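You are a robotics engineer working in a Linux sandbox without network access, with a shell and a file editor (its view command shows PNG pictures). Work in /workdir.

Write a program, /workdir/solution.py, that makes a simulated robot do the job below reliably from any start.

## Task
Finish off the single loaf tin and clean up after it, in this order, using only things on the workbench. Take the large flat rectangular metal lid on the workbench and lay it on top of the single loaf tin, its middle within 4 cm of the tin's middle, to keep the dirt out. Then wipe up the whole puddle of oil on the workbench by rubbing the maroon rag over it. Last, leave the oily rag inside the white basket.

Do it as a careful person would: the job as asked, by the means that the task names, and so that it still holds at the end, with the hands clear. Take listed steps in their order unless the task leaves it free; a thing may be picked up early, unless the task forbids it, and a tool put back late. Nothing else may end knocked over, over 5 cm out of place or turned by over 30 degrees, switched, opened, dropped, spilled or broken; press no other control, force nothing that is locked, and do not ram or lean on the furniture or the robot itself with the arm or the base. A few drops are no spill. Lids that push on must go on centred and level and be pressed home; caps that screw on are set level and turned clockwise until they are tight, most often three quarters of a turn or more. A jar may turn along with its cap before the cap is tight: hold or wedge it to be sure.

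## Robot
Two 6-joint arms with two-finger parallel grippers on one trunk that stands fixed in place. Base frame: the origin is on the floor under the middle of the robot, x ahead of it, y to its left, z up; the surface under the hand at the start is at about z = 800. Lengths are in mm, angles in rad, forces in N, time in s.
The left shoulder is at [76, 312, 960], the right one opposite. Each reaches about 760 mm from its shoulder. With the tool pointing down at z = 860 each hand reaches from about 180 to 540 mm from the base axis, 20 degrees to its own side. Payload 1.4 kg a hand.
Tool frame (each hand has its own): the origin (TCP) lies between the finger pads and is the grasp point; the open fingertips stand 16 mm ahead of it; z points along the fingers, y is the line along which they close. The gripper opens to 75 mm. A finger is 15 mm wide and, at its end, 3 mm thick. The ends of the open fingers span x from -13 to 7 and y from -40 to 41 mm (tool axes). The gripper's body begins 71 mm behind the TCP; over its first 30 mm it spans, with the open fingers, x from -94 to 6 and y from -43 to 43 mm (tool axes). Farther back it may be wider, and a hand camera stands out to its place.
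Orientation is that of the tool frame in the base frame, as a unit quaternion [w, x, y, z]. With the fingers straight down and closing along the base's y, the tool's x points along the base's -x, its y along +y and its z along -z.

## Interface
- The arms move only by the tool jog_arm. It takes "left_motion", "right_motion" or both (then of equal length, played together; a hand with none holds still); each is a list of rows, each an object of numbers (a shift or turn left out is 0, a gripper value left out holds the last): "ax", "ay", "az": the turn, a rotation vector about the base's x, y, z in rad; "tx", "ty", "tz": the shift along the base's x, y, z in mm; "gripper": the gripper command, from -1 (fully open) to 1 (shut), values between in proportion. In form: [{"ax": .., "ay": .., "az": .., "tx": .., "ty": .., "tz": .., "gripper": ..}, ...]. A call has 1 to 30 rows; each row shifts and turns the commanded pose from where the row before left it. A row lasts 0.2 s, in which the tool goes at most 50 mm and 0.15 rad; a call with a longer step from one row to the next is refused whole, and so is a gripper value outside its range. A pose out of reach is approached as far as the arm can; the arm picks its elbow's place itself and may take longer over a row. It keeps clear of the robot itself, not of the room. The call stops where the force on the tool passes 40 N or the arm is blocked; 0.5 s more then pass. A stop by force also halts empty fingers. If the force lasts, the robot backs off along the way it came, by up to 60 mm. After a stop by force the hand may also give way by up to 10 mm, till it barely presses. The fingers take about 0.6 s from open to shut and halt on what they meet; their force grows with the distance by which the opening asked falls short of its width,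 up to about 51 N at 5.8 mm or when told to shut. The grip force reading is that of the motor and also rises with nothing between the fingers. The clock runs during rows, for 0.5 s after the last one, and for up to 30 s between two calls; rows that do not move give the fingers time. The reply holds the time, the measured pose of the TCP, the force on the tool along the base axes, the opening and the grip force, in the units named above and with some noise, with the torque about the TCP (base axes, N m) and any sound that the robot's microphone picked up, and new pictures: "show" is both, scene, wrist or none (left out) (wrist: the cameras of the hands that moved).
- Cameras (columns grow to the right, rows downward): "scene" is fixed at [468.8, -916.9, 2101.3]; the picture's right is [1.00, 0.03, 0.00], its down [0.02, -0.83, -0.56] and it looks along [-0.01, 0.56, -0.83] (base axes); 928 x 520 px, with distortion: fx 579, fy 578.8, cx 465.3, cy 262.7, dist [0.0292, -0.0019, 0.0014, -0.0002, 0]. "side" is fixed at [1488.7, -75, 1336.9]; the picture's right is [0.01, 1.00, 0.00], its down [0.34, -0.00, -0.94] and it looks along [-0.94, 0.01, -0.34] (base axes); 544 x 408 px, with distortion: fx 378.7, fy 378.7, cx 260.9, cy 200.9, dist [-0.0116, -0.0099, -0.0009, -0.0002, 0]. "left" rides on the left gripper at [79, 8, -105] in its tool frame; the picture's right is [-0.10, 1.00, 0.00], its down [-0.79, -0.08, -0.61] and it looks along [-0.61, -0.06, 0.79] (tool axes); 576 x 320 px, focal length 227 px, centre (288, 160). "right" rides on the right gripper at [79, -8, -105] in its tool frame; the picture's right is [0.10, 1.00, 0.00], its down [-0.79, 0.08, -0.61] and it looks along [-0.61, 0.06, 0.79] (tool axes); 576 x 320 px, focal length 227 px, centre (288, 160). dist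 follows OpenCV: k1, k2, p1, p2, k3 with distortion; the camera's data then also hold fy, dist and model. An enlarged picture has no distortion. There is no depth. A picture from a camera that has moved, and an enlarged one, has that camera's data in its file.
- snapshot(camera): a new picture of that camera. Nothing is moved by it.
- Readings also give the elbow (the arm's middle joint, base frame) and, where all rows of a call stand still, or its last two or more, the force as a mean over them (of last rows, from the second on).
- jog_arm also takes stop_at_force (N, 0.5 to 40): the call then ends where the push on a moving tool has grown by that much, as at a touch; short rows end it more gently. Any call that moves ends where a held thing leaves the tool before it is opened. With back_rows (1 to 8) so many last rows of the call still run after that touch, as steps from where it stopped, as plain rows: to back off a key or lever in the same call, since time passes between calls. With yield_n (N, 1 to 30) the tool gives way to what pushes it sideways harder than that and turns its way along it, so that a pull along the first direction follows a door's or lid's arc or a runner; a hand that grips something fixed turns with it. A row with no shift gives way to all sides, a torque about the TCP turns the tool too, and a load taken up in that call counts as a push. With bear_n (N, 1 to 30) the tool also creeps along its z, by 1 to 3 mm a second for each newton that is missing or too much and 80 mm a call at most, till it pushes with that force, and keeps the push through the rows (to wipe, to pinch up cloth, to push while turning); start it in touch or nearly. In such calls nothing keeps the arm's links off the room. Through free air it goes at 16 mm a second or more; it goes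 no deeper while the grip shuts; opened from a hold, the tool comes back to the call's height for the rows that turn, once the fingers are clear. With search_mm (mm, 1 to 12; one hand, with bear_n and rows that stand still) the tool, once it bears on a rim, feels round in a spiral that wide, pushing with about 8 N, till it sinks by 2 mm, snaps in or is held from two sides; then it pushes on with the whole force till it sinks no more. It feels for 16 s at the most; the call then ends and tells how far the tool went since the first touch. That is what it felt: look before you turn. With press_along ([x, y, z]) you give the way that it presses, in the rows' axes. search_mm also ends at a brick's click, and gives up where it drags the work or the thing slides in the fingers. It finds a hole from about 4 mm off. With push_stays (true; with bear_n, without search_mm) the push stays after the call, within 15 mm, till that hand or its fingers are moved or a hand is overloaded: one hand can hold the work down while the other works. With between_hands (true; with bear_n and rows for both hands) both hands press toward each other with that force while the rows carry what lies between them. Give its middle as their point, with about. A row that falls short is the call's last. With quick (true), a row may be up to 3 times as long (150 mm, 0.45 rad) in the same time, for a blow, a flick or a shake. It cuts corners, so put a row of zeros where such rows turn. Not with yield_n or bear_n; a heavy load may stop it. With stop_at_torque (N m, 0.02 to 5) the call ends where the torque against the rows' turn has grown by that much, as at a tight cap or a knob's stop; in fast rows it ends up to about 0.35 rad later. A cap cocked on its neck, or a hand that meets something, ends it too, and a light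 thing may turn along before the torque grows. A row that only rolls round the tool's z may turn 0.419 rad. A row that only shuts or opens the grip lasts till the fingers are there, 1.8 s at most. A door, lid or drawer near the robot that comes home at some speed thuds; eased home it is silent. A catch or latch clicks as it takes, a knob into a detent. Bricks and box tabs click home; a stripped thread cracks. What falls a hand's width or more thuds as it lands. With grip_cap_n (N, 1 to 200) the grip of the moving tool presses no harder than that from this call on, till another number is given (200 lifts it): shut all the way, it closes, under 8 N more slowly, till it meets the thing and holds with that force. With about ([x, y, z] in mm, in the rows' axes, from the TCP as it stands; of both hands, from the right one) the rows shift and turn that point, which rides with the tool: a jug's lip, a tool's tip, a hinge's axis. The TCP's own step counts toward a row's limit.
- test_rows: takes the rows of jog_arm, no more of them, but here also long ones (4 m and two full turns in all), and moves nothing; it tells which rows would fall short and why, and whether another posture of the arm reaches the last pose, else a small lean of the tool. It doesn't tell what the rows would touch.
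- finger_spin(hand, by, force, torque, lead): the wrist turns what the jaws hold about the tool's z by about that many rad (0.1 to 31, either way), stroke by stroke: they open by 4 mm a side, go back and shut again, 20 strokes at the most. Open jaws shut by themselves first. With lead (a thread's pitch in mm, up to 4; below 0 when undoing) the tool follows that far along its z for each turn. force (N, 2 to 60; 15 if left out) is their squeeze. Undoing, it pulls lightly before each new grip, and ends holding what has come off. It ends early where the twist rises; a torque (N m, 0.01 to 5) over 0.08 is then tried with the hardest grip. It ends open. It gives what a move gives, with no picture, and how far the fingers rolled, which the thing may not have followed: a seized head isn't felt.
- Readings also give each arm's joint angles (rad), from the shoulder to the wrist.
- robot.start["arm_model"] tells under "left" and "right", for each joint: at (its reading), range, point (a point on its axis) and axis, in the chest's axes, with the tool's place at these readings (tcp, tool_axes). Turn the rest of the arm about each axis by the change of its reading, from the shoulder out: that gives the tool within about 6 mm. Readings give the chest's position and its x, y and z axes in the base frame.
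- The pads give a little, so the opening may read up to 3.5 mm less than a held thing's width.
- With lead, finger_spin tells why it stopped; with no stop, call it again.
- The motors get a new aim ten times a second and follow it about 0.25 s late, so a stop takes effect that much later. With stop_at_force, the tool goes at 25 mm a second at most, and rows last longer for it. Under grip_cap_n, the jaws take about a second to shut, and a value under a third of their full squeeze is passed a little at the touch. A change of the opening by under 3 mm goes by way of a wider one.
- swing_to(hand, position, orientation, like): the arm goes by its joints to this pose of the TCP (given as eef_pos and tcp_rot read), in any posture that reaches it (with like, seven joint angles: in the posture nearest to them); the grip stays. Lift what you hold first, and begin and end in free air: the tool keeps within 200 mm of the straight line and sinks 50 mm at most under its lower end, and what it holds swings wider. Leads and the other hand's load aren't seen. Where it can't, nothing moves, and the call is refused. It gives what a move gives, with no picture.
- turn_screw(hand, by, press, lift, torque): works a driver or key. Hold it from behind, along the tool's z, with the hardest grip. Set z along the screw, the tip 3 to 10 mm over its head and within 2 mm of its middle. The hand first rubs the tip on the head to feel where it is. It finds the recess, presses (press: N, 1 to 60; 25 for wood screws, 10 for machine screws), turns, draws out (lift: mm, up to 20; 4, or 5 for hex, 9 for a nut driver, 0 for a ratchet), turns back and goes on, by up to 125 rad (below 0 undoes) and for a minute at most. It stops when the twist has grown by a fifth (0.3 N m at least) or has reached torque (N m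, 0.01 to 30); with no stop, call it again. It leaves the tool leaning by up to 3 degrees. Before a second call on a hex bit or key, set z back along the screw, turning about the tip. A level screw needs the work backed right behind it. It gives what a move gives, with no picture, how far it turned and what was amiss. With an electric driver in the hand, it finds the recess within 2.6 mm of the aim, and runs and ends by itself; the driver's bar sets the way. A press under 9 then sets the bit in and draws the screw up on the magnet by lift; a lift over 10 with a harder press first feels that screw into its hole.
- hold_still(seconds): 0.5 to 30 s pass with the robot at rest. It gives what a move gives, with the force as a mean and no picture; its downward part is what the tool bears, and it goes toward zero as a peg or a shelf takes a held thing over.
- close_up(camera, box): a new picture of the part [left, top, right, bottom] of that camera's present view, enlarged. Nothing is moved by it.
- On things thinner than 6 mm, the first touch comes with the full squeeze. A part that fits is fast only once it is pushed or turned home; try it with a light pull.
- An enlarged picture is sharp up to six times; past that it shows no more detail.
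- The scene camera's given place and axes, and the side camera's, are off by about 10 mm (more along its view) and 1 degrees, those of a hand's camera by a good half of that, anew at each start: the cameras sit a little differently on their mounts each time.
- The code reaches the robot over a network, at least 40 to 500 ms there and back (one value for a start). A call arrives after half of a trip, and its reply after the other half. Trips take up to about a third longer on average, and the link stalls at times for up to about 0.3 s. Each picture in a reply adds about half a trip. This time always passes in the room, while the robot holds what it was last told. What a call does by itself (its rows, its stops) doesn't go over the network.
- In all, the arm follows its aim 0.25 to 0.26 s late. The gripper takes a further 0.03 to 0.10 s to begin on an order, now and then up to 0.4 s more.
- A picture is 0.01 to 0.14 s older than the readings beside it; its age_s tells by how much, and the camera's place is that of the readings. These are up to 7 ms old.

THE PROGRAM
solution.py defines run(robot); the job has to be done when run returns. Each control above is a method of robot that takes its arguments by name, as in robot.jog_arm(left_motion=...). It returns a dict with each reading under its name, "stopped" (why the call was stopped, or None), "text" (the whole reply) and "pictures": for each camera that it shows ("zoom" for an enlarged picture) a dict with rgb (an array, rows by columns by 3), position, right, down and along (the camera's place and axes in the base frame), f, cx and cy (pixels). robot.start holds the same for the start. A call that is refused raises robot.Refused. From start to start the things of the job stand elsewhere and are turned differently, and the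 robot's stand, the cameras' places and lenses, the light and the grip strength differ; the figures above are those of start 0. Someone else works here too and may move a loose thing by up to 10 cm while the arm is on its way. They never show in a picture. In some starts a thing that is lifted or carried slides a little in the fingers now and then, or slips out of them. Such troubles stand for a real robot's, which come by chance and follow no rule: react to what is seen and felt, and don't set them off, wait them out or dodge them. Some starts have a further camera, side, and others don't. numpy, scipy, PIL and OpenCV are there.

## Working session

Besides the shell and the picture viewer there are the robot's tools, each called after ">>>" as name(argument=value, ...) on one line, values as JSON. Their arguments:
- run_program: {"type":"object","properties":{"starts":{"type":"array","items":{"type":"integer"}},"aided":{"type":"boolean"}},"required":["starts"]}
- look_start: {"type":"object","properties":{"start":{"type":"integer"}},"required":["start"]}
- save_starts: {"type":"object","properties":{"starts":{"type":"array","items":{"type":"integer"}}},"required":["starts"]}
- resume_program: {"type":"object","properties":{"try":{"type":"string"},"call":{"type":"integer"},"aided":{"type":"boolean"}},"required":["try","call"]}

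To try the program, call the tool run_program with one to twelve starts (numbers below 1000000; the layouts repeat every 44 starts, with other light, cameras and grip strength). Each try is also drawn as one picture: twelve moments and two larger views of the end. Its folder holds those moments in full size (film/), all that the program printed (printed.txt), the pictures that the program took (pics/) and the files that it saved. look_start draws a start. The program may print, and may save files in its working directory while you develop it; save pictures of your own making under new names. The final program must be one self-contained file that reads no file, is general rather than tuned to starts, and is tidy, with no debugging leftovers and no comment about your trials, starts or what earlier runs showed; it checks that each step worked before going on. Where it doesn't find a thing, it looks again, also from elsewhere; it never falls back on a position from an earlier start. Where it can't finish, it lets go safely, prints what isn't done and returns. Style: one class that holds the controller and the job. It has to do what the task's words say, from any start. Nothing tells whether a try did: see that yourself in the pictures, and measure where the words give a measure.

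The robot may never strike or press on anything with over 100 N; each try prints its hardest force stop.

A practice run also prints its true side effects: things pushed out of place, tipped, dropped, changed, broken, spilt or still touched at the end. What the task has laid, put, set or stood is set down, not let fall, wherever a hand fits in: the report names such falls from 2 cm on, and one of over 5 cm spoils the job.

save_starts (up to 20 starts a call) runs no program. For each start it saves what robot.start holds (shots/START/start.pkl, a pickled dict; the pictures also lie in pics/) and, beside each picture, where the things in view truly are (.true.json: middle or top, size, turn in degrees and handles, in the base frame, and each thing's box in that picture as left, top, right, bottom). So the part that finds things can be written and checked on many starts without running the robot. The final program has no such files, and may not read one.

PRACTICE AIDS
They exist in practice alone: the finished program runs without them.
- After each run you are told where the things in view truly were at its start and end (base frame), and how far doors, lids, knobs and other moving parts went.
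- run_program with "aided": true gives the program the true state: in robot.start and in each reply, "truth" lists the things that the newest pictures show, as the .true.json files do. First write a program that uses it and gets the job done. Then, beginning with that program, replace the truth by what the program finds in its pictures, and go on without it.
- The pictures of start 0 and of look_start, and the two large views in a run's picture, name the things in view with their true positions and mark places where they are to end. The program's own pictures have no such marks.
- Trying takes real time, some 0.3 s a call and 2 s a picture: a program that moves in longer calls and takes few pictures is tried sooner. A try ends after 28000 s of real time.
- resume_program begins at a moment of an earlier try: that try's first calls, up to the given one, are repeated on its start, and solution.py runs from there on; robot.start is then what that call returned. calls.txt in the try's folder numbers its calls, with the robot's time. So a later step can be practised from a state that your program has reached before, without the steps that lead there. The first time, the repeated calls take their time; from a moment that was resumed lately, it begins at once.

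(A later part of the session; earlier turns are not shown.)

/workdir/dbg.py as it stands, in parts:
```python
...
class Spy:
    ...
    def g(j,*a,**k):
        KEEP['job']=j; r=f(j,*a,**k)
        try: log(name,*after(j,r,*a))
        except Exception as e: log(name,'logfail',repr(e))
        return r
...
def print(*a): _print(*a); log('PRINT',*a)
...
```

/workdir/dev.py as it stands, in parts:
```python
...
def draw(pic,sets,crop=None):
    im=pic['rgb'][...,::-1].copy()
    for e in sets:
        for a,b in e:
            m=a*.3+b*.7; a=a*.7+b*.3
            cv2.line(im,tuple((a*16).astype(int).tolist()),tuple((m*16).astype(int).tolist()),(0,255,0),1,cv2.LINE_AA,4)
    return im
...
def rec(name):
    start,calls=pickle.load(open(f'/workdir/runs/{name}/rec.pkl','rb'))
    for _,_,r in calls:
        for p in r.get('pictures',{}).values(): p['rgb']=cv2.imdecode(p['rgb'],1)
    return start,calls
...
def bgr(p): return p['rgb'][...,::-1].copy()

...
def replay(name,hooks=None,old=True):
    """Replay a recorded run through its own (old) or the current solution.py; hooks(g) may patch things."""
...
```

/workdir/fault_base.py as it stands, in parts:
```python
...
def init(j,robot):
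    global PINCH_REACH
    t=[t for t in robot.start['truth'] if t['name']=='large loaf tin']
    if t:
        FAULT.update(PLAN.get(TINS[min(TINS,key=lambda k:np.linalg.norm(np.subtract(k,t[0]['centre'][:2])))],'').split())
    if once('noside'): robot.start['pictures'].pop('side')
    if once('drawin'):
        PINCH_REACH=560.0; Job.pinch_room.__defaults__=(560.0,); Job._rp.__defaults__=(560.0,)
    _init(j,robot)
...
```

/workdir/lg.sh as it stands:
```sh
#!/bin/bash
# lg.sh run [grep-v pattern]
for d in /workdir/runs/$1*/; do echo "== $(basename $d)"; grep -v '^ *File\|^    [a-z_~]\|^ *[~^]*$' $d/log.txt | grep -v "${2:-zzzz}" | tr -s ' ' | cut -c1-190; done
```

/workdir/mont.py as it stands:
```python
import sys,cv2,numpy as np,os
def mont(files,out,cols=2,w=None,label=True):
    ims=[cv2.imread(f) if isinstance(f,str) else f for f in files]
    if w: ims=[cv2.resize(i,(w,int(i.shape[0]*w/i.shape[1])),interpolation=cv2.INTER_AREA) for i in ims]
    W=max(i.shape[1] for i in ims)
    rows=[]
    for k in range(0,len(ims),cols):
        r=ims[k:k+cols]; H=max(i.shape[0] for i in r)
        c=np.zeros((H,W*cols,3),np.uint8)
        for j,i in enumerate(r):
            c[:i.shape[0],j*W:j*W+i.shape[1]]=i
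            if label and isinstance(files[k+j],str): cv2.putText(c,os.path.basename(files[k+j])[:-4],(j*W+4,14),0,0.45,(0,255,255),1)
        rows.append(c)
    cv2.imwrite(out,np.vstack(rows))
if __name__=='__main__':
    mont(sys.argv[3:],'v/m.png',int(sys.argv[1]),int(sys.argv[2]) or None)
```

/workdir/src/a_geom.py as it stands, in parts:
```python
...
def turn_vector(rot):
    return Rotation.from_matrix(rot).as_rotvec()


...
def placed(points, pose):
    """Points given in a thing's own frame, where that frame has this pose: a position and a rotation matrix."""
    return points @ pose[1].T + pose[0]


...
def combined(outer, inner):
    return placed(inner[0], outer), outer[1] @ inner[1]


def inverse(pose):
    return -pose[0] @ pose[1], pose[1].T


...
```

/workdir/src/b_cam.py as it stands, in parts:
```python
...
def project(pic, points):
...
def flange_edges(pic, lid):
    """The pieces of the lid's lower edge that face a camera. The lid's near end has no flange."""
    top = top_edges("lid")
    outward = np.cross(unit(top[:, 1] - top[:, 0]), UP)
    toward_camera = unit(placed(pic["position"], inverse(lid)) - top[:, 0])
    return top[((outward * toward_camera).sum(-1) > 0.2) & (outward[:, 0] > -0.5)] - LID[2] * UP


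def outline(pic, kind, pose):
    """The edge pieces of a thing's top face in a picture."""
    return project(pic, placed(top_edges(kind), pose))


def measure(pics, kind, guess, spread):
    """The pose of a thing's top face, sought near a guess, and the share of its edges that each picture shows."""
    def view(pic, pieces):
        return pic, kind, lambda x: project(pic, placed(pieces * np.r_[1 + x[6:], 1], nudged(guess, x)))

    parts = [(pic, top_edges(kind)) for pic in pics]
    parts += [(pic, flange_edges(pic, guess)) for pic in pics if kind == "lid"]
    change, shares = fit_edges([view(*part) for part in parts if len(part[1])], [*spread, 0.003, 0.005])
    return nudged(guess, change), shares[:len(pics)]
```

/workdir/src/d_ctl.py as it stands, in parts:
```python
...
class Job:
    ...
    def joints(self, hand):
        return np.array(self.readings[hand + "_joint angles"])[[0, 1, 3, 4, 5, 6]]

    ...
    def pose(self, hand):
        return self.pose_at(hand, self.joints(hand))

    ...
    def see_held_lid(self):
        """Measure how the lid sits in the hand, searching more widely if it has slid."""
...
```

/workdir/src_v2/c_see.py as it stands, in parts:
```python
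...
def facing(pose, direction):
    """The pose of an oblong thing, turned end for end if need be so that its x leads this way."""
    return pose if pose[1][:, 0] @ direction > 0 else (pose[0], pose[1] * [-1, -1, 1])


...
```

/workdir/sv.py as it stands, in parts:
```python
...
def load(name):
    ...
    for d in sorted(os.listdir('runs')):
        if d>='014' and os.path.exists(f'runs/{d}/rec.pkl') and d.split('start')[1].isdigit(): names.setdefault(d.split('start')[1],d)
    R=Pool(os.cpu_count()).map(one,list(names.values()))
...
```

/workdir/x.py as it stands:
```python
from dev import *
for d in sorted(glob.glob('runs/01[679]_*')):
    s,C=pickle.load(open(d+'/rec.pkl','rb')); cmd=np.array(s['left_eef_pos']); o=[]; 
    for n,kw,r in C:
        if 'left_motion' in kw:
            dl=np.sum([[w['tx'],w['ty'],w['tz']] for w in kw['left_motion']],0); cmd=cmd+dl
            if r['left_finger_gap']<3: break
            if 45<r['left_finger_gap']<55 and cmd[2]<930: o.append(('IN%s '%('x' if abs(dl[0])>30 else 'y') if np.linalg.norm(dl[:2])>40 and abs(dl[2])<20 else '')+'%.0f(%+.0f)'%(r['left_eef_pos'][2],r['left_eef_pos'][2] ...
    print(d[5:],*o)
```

>>> run_program(starts=[578,625,671,969,1032], aided=true)

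```text
start 578: the program ran to its end; ended at 169 s after 133 calls; force stops 0; side effects: loaf tin was pushed out of place; round tin was pushed out of place; rag was laid on the spill, not wiped over it; picture: runs/022_start578/film.png
truly, at the start (base frame, mm): large tin lid middle [550.0, 366.0, 885.0], turned 0.0 degrees; large loaf tin middle [620.0, -120.0, 855.0], turned -90.0 degrees; maroon rag middle [613.0, 100.0, 808.0], its own corners [[489.0, 197.0, 800.0], [506.0, -28.0, 803.0], [718.0, 52.0, 800.0], [724.0, 214.0, 802.0]], 77% lying open; white basket middle [517.0, -411.0, 850.0], turned 9.0 degrees; 21 cm round tin middle [550.0, 370.0, 840.0], turned -90.0 degrees; striped drying cloth middle [350.0, 951.0, 801.0], its own corners [[230.0, 1083.0, 801.0], [216.0, 835.0, 803.0], [470.0, 821.0, 801.0], [481.0, 1070.0, 803.0]], 97% lying open; kitchen scale tare button middle [804.0, -425.0, 819.0], slid to -0.0 (shut 0.0, open 2.0)
truly, at the end (base frame, mm): large tin lid middle [538.0, -119.0, 805.0], turned -95.0 degrees; large loaf tin middle [602.0, 342.0, 855.0], turned -26.0 degrees; maroon rag middle [614.0, 103.0, 807.0], its own corners [[486.0, 198.0, 800.0], [530.0, -46.0, 800.0], [734.0, 72.0, 800.0], [722.0, 216.0, 806.0]], 79% lying open; white basket middle [517.0, -411.0, 850.0], turned 9.0 degrees; 21 cm round tin middle [474.0, 441.0, 840.0], turned -67.0 degrees
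truly, parts that move: kitchen scale tare button slides from 0 (shut) to 2 (open) mm: -0 at the start, -0 to -0 on the way, -0 at the end; spray bottle trigger turns from 0 (shut) to 20 (open) degrees: -0 at the start, -0 to -0 on the way, -0 at the end
INJECT noside
cover_tin: the lid does not lie on the tin
cover_tin: no camera shows the tin
cover_tin: no camera shows the tin
cover_tin: no camera shows the tin
cover_tin: no camera shows the tin
cover_tin: no camera shows the tin
Not done: laying the lid on the loaf tin; wiping up the oil; leaving the rag in the basket; seeing that everything still holds

start 625: the program ran to its end; ended at 221 s after 141 calls; force stops 0; side effects: none; picture: runs/022_start625/film.png
truly, at the start (base frame, mm): large tin lid middle [700.0, 366.0, 885.0], turned 0.0 degrees; large loaf tin middle [695.0, -105.0, 855.0], turned 85.0 degrees; maroon rag middle [763.0, 100.0, 808.0], its own corners [[639.0, 197.0, 800.0], [656.0, -28.0, 803.0], [868.0, 52.0, 800.0], [874.0, 214.0, 802.0]], 77% lying open; white basket middle [603.0, -408.0, 850.0], turned -90.0 degrees; 21 cm round tin middle [700.0, 370.0, 840.0], turned -90.0 degrees
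truly, at the end (base frame, mm): large tin lid middle [688.0, -106.0, 907.0], turned -93.0 degrees; large loaf tin middle [693.0, -106.0, 855.0], turned 86.0 degrees; maroon rag middle [620.0, -410.0, 824.0], its own corners [[602.0, -330.0, 804.0], [566.0, -431.0, 811.0], [593.0, -358.0, 812.0], [636.0, -390.0, 804.0]], 17% lying open; white basket middle [603.0, -408.0, 850.0], turned -90.0 degrees
truly, parts that move: spray bottle trigger turns from 0 (shut) to 20 (open) degrees: -0 at the start, -0 to -0 on the way, -0 at the end; kitchen scale tare button slides from 0 (shut) to 2 (open) mm: -0 at the start, -0 to -0 on the way, -0 at the end
INJECT drawin
Done: the lid is on the loaf tin, the oil is wiped up, and the rag is in the basket.

start 671: the program ran to its end; ended at 301 s after 210 calls; force stops 0; side effects: none; picture: runs/022_start671/film.png
truly, at the start (base frame, mm): large tin lid middle [650.0, 366.0, 885.0], turned 0.0 degrees; large loaf tin middle [685.0, -107.0, 855.0], turned 92.0 degrees; maroon rag middle [713.0, 100.0, 808.0], its own corners [[589.0, 197.0, 800.0], [606.0, -28.0, 803.0], [818.0, 52.0, 800.0], [824.0, 214.0, 802.0]], 77% lying open; white basket middle [497.0, -388.0, 850.0], turned -85.0 degrees; 21 cm round tin middle [650.0, 370.0, 840.0], turned -90.0 degrees
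truly, at the end (base frame, mm): large tin lid middle [678.0, -106.0, 907.0], turned -88.0 degrees; large loaf tin middle [685.0, -107.0, 855.0], turned 92.0 degrees; maroon rag middle [542.0, -250.0, 873.0], its own corners [[621.0, -228.0, 849.0], [552.0, -222.0, 800.0], [435.0, -254.0, 826.0], [529.0, -273.0, 806.0]], 22% lying open; white basket middle [508.0, -431.0, 850.0], turned -86.0 degrees
truly, parts that move: kitchen scale tare button slides from 0 (shut) to 2 (open) mm: -0 at the start, -0 to -0 on the way, -0 at the end
INJECT drop4
stow_rag: the rag is not in the hand
stow_rag: the pinch missed the rag
stow_rag: the pinch missed the rag
stow_rag: the pinch missed the rag
stow_rag: the pinch missed the rag
stow_rag: the pinch missed the rag
Not done: leaving the rag in the basket; seeing that everything still holds

start 969: the program ran to its end; ended at 304 s after 204 calls; force stops 0; side effects: none; picture: runs/022_start969/film.png
truly, at the start (base frame, mm): large tin lid middle [700.0, 366.0, 885.0], turned 0.0 degrees; large loaf tin middle [676.0, -99.0, 855.0], turned -90.0 degrees; maroon rag middle [763.0, 100.0, 808.0], its own corners [[639.0, 197.0, 800.0], [656.0, -28.0, 803.0], [868.0, 52.0, 800.0], [874.0, 214.0, 802.0]], 77% lying open; white basket middle [573.0, -393.0, 850.0], turned 2.0 degrees; 21 cm round tin middle [700.0, 370.0, 840.0], turned -90.0 degrees
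truly, at the end (base frame, mm): large tin lid middle [678.0, -101.0, 907.0], turned -88.0 degrees; large loaf tin middle [674.0, -103.0, 855.0], turned -88.0 degrees; maroon rag middle [576.0, -158.0, 924.0], its own corners [[525.0, -133.0, 934.0], [517.0, -132.0, 930.0], [502.0, -159.0, 913.0], [601.0, -98.0, 929.0]], 23% lying open; white basket middle [573.0, -393.0, 850.0], turned 2.0 degrees
truly, parts that move: spray bottle trigger turns from 0 (shut) to 20 (open) degrees: -0 at the start, -0 to -0 on the way, -0 at the end
INJECT drawin
INJECT drop3
stow_rag: the rag is not in the hand
stow_rag: the pinch missed the rag
stow_rag: the pinch missed the rag
stow_rag: the pinch missed the rag
stow_rag: the pinch missed the rag
stow_rag: the pinch missed the rag
Not done: leaving the rag in the basket; seeing that everything still holds

start 1032: the program ran to its end; ended at 305 s after 195 calls; force stops 0; side effects: none; picture: runs/022_start1032/film.png
truly, at the start (base frame, mm): large tin lid middle [600.0, 366.0, 885.0], turned 0.0 degrees; large loaf tin middle [562.0, -120.0, 855.0], turned -90.0 degrees; maroon rag middle [663.0, 100.0, 808.0], its own corners [[539.0, 197.0, 800.0], [556.0, -28.0, 803.0], [768.0, 52.0, 800.0], [774.0, 214.0, 802.0]], 77% lying open; white basket middle [503.0, -386.0, 850.0], turned 176.0 degrees; 21 cm round tin middle [600.0, 370.0, 840.0], turned -90.0 degrees; striped drying cloth middle [400.0, 951.0, 801.0], its own corners [[280.0, 1083.0, 801.0], [266.0, 835.0, 803.0], [520.0, 821.0, 801.0], [531.0, 1070.0, 803.0]], 97% lying open
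truly, at the end (base frame, mm): large tin lid middle [578.0, -120.0, 907.0], turned -91.0 degrees; large loaf tin middle [565.0, -119.0, 855.0], turned -91.0 degrees; maroon rag middle [462.0, -32.0, 849.0], its own corners [[408.0, 1.0, 800.0], [387.0, -51.0, 800.0], [482.0, -117.0, 913.0], [499.0, -38.0, 805.0]], 22% lying open; white basket middle [503.0, -386.0, 850.0], turned 176.0 degrees
truly, parts that move: spray bottle trigger turns from 0 (shut) to 20 (open) degrees: -0 at the start, -0 to -0 on the way, -0 at the end
INJECT drop3
stow_rag: the rag is not in the hand
stow_rag: the pinch missed the rag
stow_rag: the pinch missed the rag
stow_rag: the pinch missed the rag
stow_rag: the pinch missed the rag
stow_rag: the pinch missed the rag
Not done: leaving the rag in the basket; seeing that everything still holds
```

```bash
cd /workdir && ./lg.sh 022_start578 | head -34; for n in 671 969; do ./lg.sh 022_start$n 'see_held\|seems_moved.*False\|rag_pinch' | sed -n '/INJECT drop/,$p' | head -7; done
```

```text
== 022_start578
 0.0 #0 PRINT INJECT noside
 8.7 #12 true_cameras [-1.1 3.9 3.7 0.4 -1.1 0.7] [ 98 100 100 100] lid [0.1 0.6] basket [-0.2 1.2] tin [0.7 0.7]
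 8.7 #14 locate lid [549.9 366.6 890. ] [89.9 0. 0. ] err [-0.1 0.6 0. ] [100 16]
 8.7 #15 seems_moved lid False
 8.7 #16 seems_moved tin False
 16.0 #18 seems_moved lid False
 16.0 #19 true_arm [-0.9 0.5 0.2 0.5 -2.5 0.8] [ 2.9 2.3 -0.7] [100] [ 0.6 3.9 -6.9]
 17.8 #21 seems_moved lid False
 19.1 #23 seems_moved lid False
 24.7 #27 see_held_lid [-70.5 319.3 42.8] [-69.6 655.3 44.8] roll 0.75 tcp [-149. -1.1 1.9] [100 0] err [-1. 1.8 -1.2]
 27.7 #29 see_held_lid [-113.5 166.1 60.5] [ 83.8 438. 54.2] roll 1.72 tcp [-154.4 1.1 2.6] [100 8] err [-0.2 -0.3 0.4]
 27.7 #30 seems_moved tin False
 31.3 #32 see_held_lid [-167.9 -5. 74.3] [166.9 -6.4 46.3] roll -1.87 tcp [-160. 6.3 -4.6] [100 76] err [ 5.3 -4. 11.3]
 31.3 #33 seems_moved tin False
 33.2 #35 see_held_lid [-157. -3.4 36.1] [178.9 -4. 25.3] roll -0.17 tcp [-161. 9.2 -9.1] [100 52] err [ 4.7 -6. 13.7]
 34.3 #37 see_held_lid [-157.4 -3.4 35.8] [178.6 -4.6 34.3] roll -0.73 tcp [-161.3 9.6 -8.4] [100 64] err [ 4.4 -6.3 14.1]
 35.9 #39 see_held_lid [-157.9 -1.7 34.4] [178. -5.3 27.1] roll -1.68 tcp [-161.1 9.3 -7.5] [100 64] err [ 4.8 -4.7 12.7]
 39.0 #41 see_held_lid [-154.4 6.3 40. ] [180.9 8.9 19.6] roll -0.85 tcp [-162.4 6.2 -8.4] [100 70] err [ 5. -5.7 12.8]
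 43.0 #43 see_held_lid [-156.7 3.1 49. ] [177.9 4.5 19.4] roll -0.79 tcp [-162.9 4. -7.2] [100 70] err [ 5.3 -5.5 12.2]
 47.8 #45 see_held_lid [-157.8 1. 58.2] [175.7 2.2 17.6] roll -1.00 tcp [-161.9 3. -7.8] [100 70] err [ 4.7 -4.7 10.9]
 50.9 #47 MOVED large tin lid [605.0, -109.0, 917.0] -> [595.0, -109.0, 914.0] yaw -91.00 -91.00 tilt 4
 63.6 #55 lid_is_on False lid [ 590.9 -104.1 914.2] [-0.4 1.3 -4.3] err [-4.1 4.9 -4.8] [100 88]
 63.6 #55 PRINT cover_tin: the lid does not lie on the tin
 63.6 #58 lid_is_on False lid [ 591.1 -104.3 914.5] [-0.4 1.3 -4.3] err [-3.9 4.7 -4.5] [100 88]
 63.6 #59 seems_moved lid False
 63.6 #60 seems_moved tin False
 70.9 #62 seems_moved lid False
 70.9 #63 true_arm [-0.9 1.1 1.3 0.5 -1.8 1.9] [ 3. 1.4 -2. ] [100] [ 0.6 3.9 -6.9]
 72.9 #65 seems_moved lid False
 74.2 #67 seems_moved lid False
 83.1 #70 MOVED large loaf tin [622.0, -120.0, 855.0] -> [612.0, -114.0, 875.0] yaw -90.00 -91.00 tilt 7
 85.3 #72 see_held_lid [-199. 21.4 39.7] [136.9 15.2 40.5] roll -1.83 tcp [-146.1 -30.7 -5.2] [100 100] err [-4.4 5.9 -4.9]
 85.3 #72 MOVED large loaf tin [612.0, -114.0, 875.0] -> [616.0, -116.0, 891.0] yaw -91.00 -90.00 tilt 14
 176.9 #111 PRINT INJECT drop4
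 189.2 #115 PRINT stow_rag: the rag is not in the hand
 192.5 #118 seems_moved basket True
 192.5 #120 locate basket [ 514.8 -386.4 900. ] [5. 0. 0.] err [17.8 0.6 0. ] [78]
 204.9 #130 press_down p [ 492.1 -300.1 820.1] aim [ 490.3 -300.4 800.8] lean 11 F [1.6, -0.3, 8.8] gap 55.2
 208.6 #132 PRINT stow_rag: the pinch missed the rag
 214.5 #137 seems_moved basket True
 190.3 #124 PRINT INJECT drop3
 202.4 #128 PRINT stow_rag: the rag is not in the hand
 216.4 #140 press_down p [ 580.6 -113.2 930.7] aim [ 578.2 -115.1 922.8] lean 33 F [10.6, 2.5, 5.3] gap 55.0
 221.1 #143 PRINT stow_rag: the pinch missed the rag
 235.9 #155 press_down p [ 577.2 -111.2 930.3] aim [ 574.4 -112.5 922.7] lean 31 F [8.4, 2.2, 5.1] gap 54.8
 240.6 #158 PRINT stow_rag: the pinch missed the rag
 255.3 #170 press_down p [ 576. -110. 931.1] aim [ 574.8 -111.7 924.8] lean 31 F [5.9, 2.4, 5.0] gap 55.0
```

View /workdir/runs/022_start578/film.png

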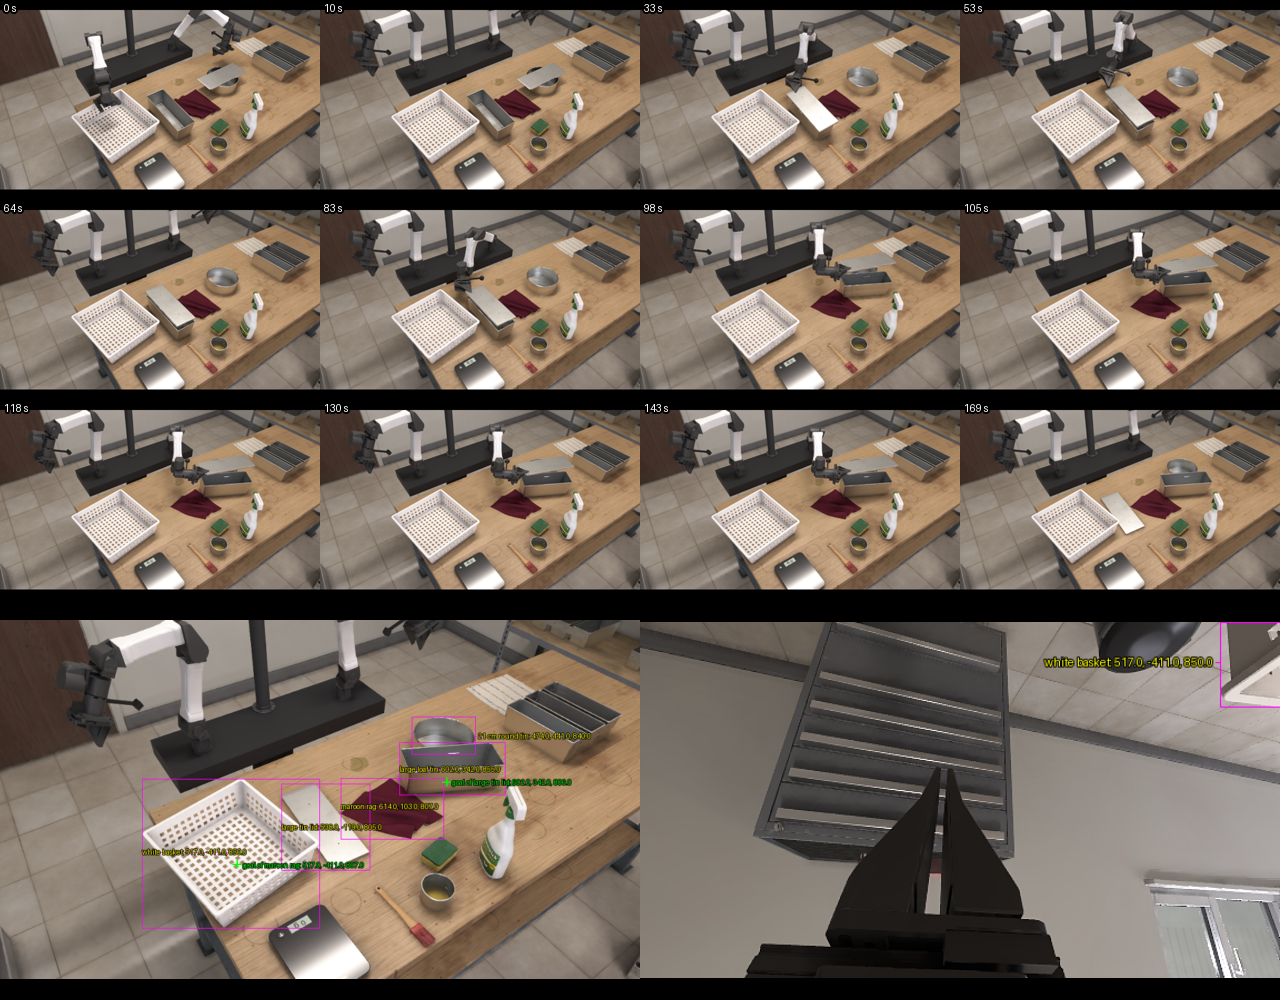

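```bash
cd /workdir && cat held.py | head -60; cat > hs.py <<'E'
# collect held-lid looks (pics, expected, truth) from recorded runs
import sys
from dev import *
for d in sorted(os.listdir('runs')):
    f=f'/workdir/v/hs_{d}.pkl'
    if d<'016' or os.path.exists(f) or '114689' in d or not os.path.exists(f'runs/{d}/rec.pkl'): continue
    out=[]
    def hooks(g):
        m=g['measure']; g['_print']=lambda *a:None
        def meas(pics,kind,guess,spread):
            if sys._getframe(1).f_code.co_name=='see_held_lid' and spread[0]<7 and g['tpose']('lid'):
                j=sys._getframe(1).f_locals['self']
                out.append(([dict(p,rgb=cv2.imencode('.png',p['rgb'])[1],hidden=cv2.imencode('.png',p['hidden'])[1]) for p in pics],guess,g['tpose']('lid'),j.things['tin'],j.pose('left'),j.joints('left')))
            return m(pics,kind,guess,spread)
        g['measure']=meas
        def stop(*a): raise SystemExit
        g['Job'].wipe_oil=stop
    replay(d,hooks); pickle.dump(out,open(f,'wb')); print(d[:3]+'s'+d[9:],len(out),end=', ',flush=True)
E
time python3 hs.py
```

```text
# collect see_held_lid data: python3 held.py 016 017
import sys,io,contextlib
from dev import *
from multiprocessing import Pool
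def one(name):
    out=[]
    def hooks(g):
        J=g['Job']; see=J.see_held_lid; cu=J.close_up_of; cur=[]
        def cu2(j,*a): p=cu(j,*a); cur.append(p); return p
        def see2(j):
            cur.clear(); r=see(j)
            out.append(dict(pics=list(cur),tool=j.pose('left'),first=j.first_hold,true=g['tpose']('lid'),tin=g['tpose']('tin'),old=r)); return r
        J.close_up_of=cu2; J.see_held_lid=see2
        def stop(*a): raise SystemExit
        J.wipe_oil=stop
    with contextlib.redirect_stdout(io.StringIO()): replay(name,hooks)
    if out: pickle.dump(out,open(f'v/held_{name}.pkl','wb'))
    return name,len(out),[len(o['pics']) for o in out[:1]]
if __name__=='__main__':
    names=[d[5:] for a in sys.argv[1:] for d in glob.glob(f'runs/{a}_*')]
    with Pool(4) as P: print(P.map(one,names))Traceback (most recent call last):
  File "/workdir/hs.py", line 18, in <module>
    replay(d,hooks); pickle.dump(out,open(f,'wb')); print(d[:3]+'s'+d[9:],len(out),end=', ',flush=True)
    ~~~~~~^^^^^^^^^
  File "/workdir/dev.py", line 64, in replay
    if hooks: hooks(g)
              ~~~~~^^^
  File "/workdir/hs.py", line 9, in hooks
    m=g['measure']; g['_print']=lambda *a:None
      ~^^^^^^^^^^^
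KeyError: 'measure'

real	0m0.330s
user	0m0.429s
sys	0m0.047s
```

```bash
cd /workdir && rm hs.py; ls v/held_* | wc -l; df -h /workdir | tail -1; grep -l held_ t*.py x*.py; cat $(grep -l 'v/held_' t*.py | tail -1); time python3 held.py 019 020 021 022 >/dev/null; rm v/held_020_start114689.pkl; ls v/held_* | wc -l; du -sh v
```

```text
21
/dev/vda        252G  7.5G   74G  10% /
t7.py
47
1.4G	v
real	1m38.787s
user	3m11.414s
sys	0m3.405s
```

```bash
cd /workdir && cat > he.py <<'E'
# evaluate held-lid measurement: python3 he.py ncams [extra.py]
import sys,os
os.environ['OMP_NUM_THREADS']='1'; os.environ['OPENBLAS_NUM_THREADS']='1'
from dev import *
import dev
cv2.setNumThreads(1)
from multiprocessing import Pool
def see(o,n):
    j=Job.__new__(Job); j.things={'tin':facing(o['tin'][:2],X)}; j.hold=o['prev']; j.first_hold=o['first']; j.fixed=dict.fromkeys(range(min(n,len(o['pics']))))
    j.pose=lambda h:o['tool']; j.holding=lambda h:True; j.close_up_of=lambda c,*a:o['pics'][c]
    try: return j.see_held_lid()
    except Failed: return None
def one(f):
    D=pickle.load(open(f,'rb')); R=[]; first=None
    for i,o in enumerate(D):
        if first is None or not np.allclose(first[0],o['first'][0]): prev=first=o['first']
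        o['prev']=prev; l=see(o,N)
        if l is None: R.append((f[7:-4],i,np.full(5,99.))); continue
        prev=combined(inverse(o['tool']),l)
        R.append((f[7:-4],i,np.r_[l[0]-o['true'][0],np.degrees(turn_vector(o['old'][1].T@l[1]))[:2]]))
    return R
if __name__=='__main__':
    N=int(sys.argv[1])
    for f in sys.argv[2:]: exec(open(f).read(),dev.__dict__)
    R=sum(Pool(2).map(one,sorted(glob.glob('v/held_*.pkl'))),[])
    E=np.array([r[2] for r in R]); n=np.linalg.norm(E[:,:3],axis=1)
    print(len(E),'pct 50/90/97/max',np.percentile(n,[50,90,97,100]),'>6:',(n>6).sum(),'>10:',(n>10).sum(),'tilt 90/97',np.percentile(abs(E[:,3:]),[90,97],axis=0).ravel(),'z mean',np.median(E[:,2]).round(1))
    seen=set()
    for k in np.argsort(-n):
        if R[k][0] not in seen and len(seen)<6: seen.add(R[k][0]); print(' ',*R[k],end=';')
    print()
E
time python3 he.py 1; python3 he.py 2
cat > t8.py <<'E'
from he import *
ims=[]
for name,i in [('022_start578',4),('021_start487',4),('021_start532',5)]:
    o=pickle.load(open(f'v/held_{name}.pkl','rb'))[i]; p=o['pics'][0]; l=o['old']
    ims+=[bgr(p),draw(p,[outline(p,'lid',l),project(p,placed(flange_edges(p,l),l))])]
mont(ims,'v/m.png',2)
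E
python3 t8.py
```

```text
353 pct 50/90/97/max [  3.7  12.2  21.  171.5] >6: 105 >10: 52 tilt 90/97 [1.8 1.3 4.1 2.1] z mean 1.1
  022_start969 3 [99. 99. 99. 99. 99.];  017_start27 6 [99. 99. 99. 99. 99.];  021_start720 2 [ 11.   21.6  36.5  -7.6 -15.2];  021_start671 11 [ 9.7 16.1 37.9  5.6  2.5];  017_start16 6 [ -0.3 -12.9 -27.9 -11.6 -11.1];  020_start884886 5 [ -7.7 -12.5  18.6  -1.2  -0.3];
353 pct 50/90/97/max [ 1.5  3.1  5.6 14.4] >6: 10 >10: 4 tilt 90/97 [0.2 0.2 0.7 0.4] z mean 0.7
  020_start8902 0 [11.1 -9.1  0.9  0.   0. ];  022_start1032 3 [13.4  1.3  5.2  0.   0. ];  020_start884886 5 [-3.4 -2.9  5.   0.   0. ];  020_start66243 2 [0.9 1.1 5.1 0.  0. ];  017_start22 4 [-5.  -0.4 -0.5 -0.   0. ];  019_start5 6 [-4.   1.2  1.7  0.   0. ];
real	0m14.073s
user	0m22.475s
sys	0m2.339s
Traceback (most recent call last):
  File "/workdir/t8.py", line 4, in <module>
    o=pickle.load(open(f'v/held_{name}.pkl','rb'))[i]; p=o['pics'][0]; l=o['old']
                  ~~~~^^^^^^^^^^^^^^^^^^^^^^^^^^^
FileNotFoundError: [Errno 2] No such file or directory: 'v/held_022_start578.pkl'
```

View /workdir/v/m.png

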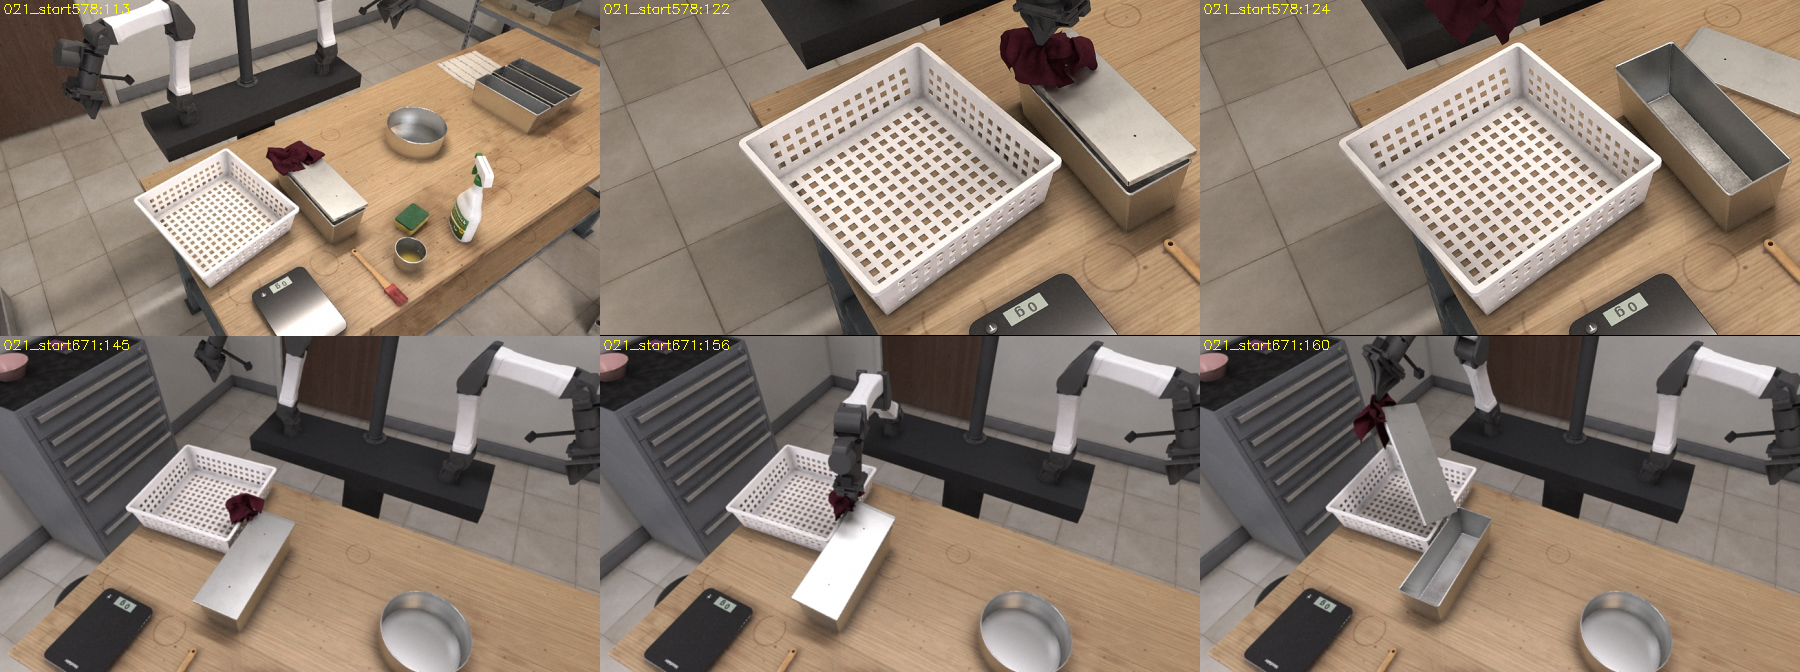

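```bash
cd /workdir && sed -i "s/robot.start\['pictures'\].pop('side')/robot.start['pictures'].pop('side',0)/" fault_base.py runs/02[12]*/solution.py && python3 - <<'E'
from held import *
with Pool(2) as P: print(P.map(one,['021_start487','021_start532','021_start578','021_start904']))
E
sed -i 's/\[\*spread, 0.003, 0.005\])/[*spread, *(SL if len(pics) == 1 else (0.003, 0.005))])/' src/b_cam.py
for sl in "0.003,0.005" "0.008,0.015" "0.015,0.03" "0.003,0.02"; do echo "SL=($sl)" > x.py; cat x.py; python3 he.py 1 x.py; done
```

```text
[('021_start487', 7, [1]), ('021_start532', 7, [1]), ('021_start578', 9, [1]), ('021_start904', 14, [1])]
SL=(0.003,0.005)
390 pct 50/90/97/max [  3.6  12.7  21.  171.5] >6: 118 >10: 60 tilt 90/97 [1.7 1.2 3.5 2.1] z mean 1.1
  017_start27 6 [99. 99. 99. 99. 99.];  022_start969 3 [99. 99. 99. 99. 99.];  021_start720 2 [ 11.   21.6  36.5  -7.6 -15.2];  021_start671 11 [ 9.7 16.1 37.9  5.6  2.5];  017_start16 6 [ -0.3 -12.9 -27.9 -11.6 -11.1];  020_start884886 5 [ -7.7 -12.5  18.6  -1.2  -0.3];
SL=(0.008,0.015)
390 pct 50/90/97/max [  4.8  13.6  19.9 171.5] >6: 153 >10: 71 tilt 90/97 [2.  1.4 3.8 2.1] z mean 2.2
  022_start969 3 [99. 99. 99. 99. 99.];  019_start27 4 [99. 99. 99. 99. 99.];  021_start671 11 [ 4.3 12.8 31.2  6.7  3.1];  022_start671 4 [ 6.9 11.5 29.3  6.3  3.1];  017_start16 2 [ 9.8  8.4 22.3  6.3  0.1];  020_start884886 5 [ -8.  -12.2  18.2  -1.6  -0.5];
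SL=(0.015,0.03)
390 pct 50/90/97/max [  5.3  14.1  19.6 171.5] >6: 181 >10: 83 tilt 90/97 [3.  1.5 6.4 2.3] z mean 2.7
  022_start969 4 [99. 99. 99. 99. 99.];  017_start24 5 [99. 99. 99. 99. 99.];  017_start27 6 [99. 99. 99. 99. 99.];  019_start27 4 [99. 99. 99. 99. 99.];  021_start578 1 [-15.7  29.2 -24.    4.    2. ];  020_start884886 5 [ -8.  -11.6  17.5  -2.2  -0.6];
SL=(0.003,0.02)
390 pct 50/90/97/max [  4.7  13.5  20.1 171.5] >6: 152 >10: 67 tilt 90/97 [2.2 1.4 6.2 2.2] z mean 2.3
  022_start969 3 [99. 99. 99. 99. 99.];  021_start671 9 [99. 99. 99. 99. 99.];  019_start27 4 [99. 99. 99. 99. 99.];  017_start27 6 [99. 99. 99. 99. 99.];  020_start884886 5 [ -7.8 -12.1  18.3  -2.   -0.5];  017_start16 2 [ 6.4  7.4 19.8  6.   1.2];
```

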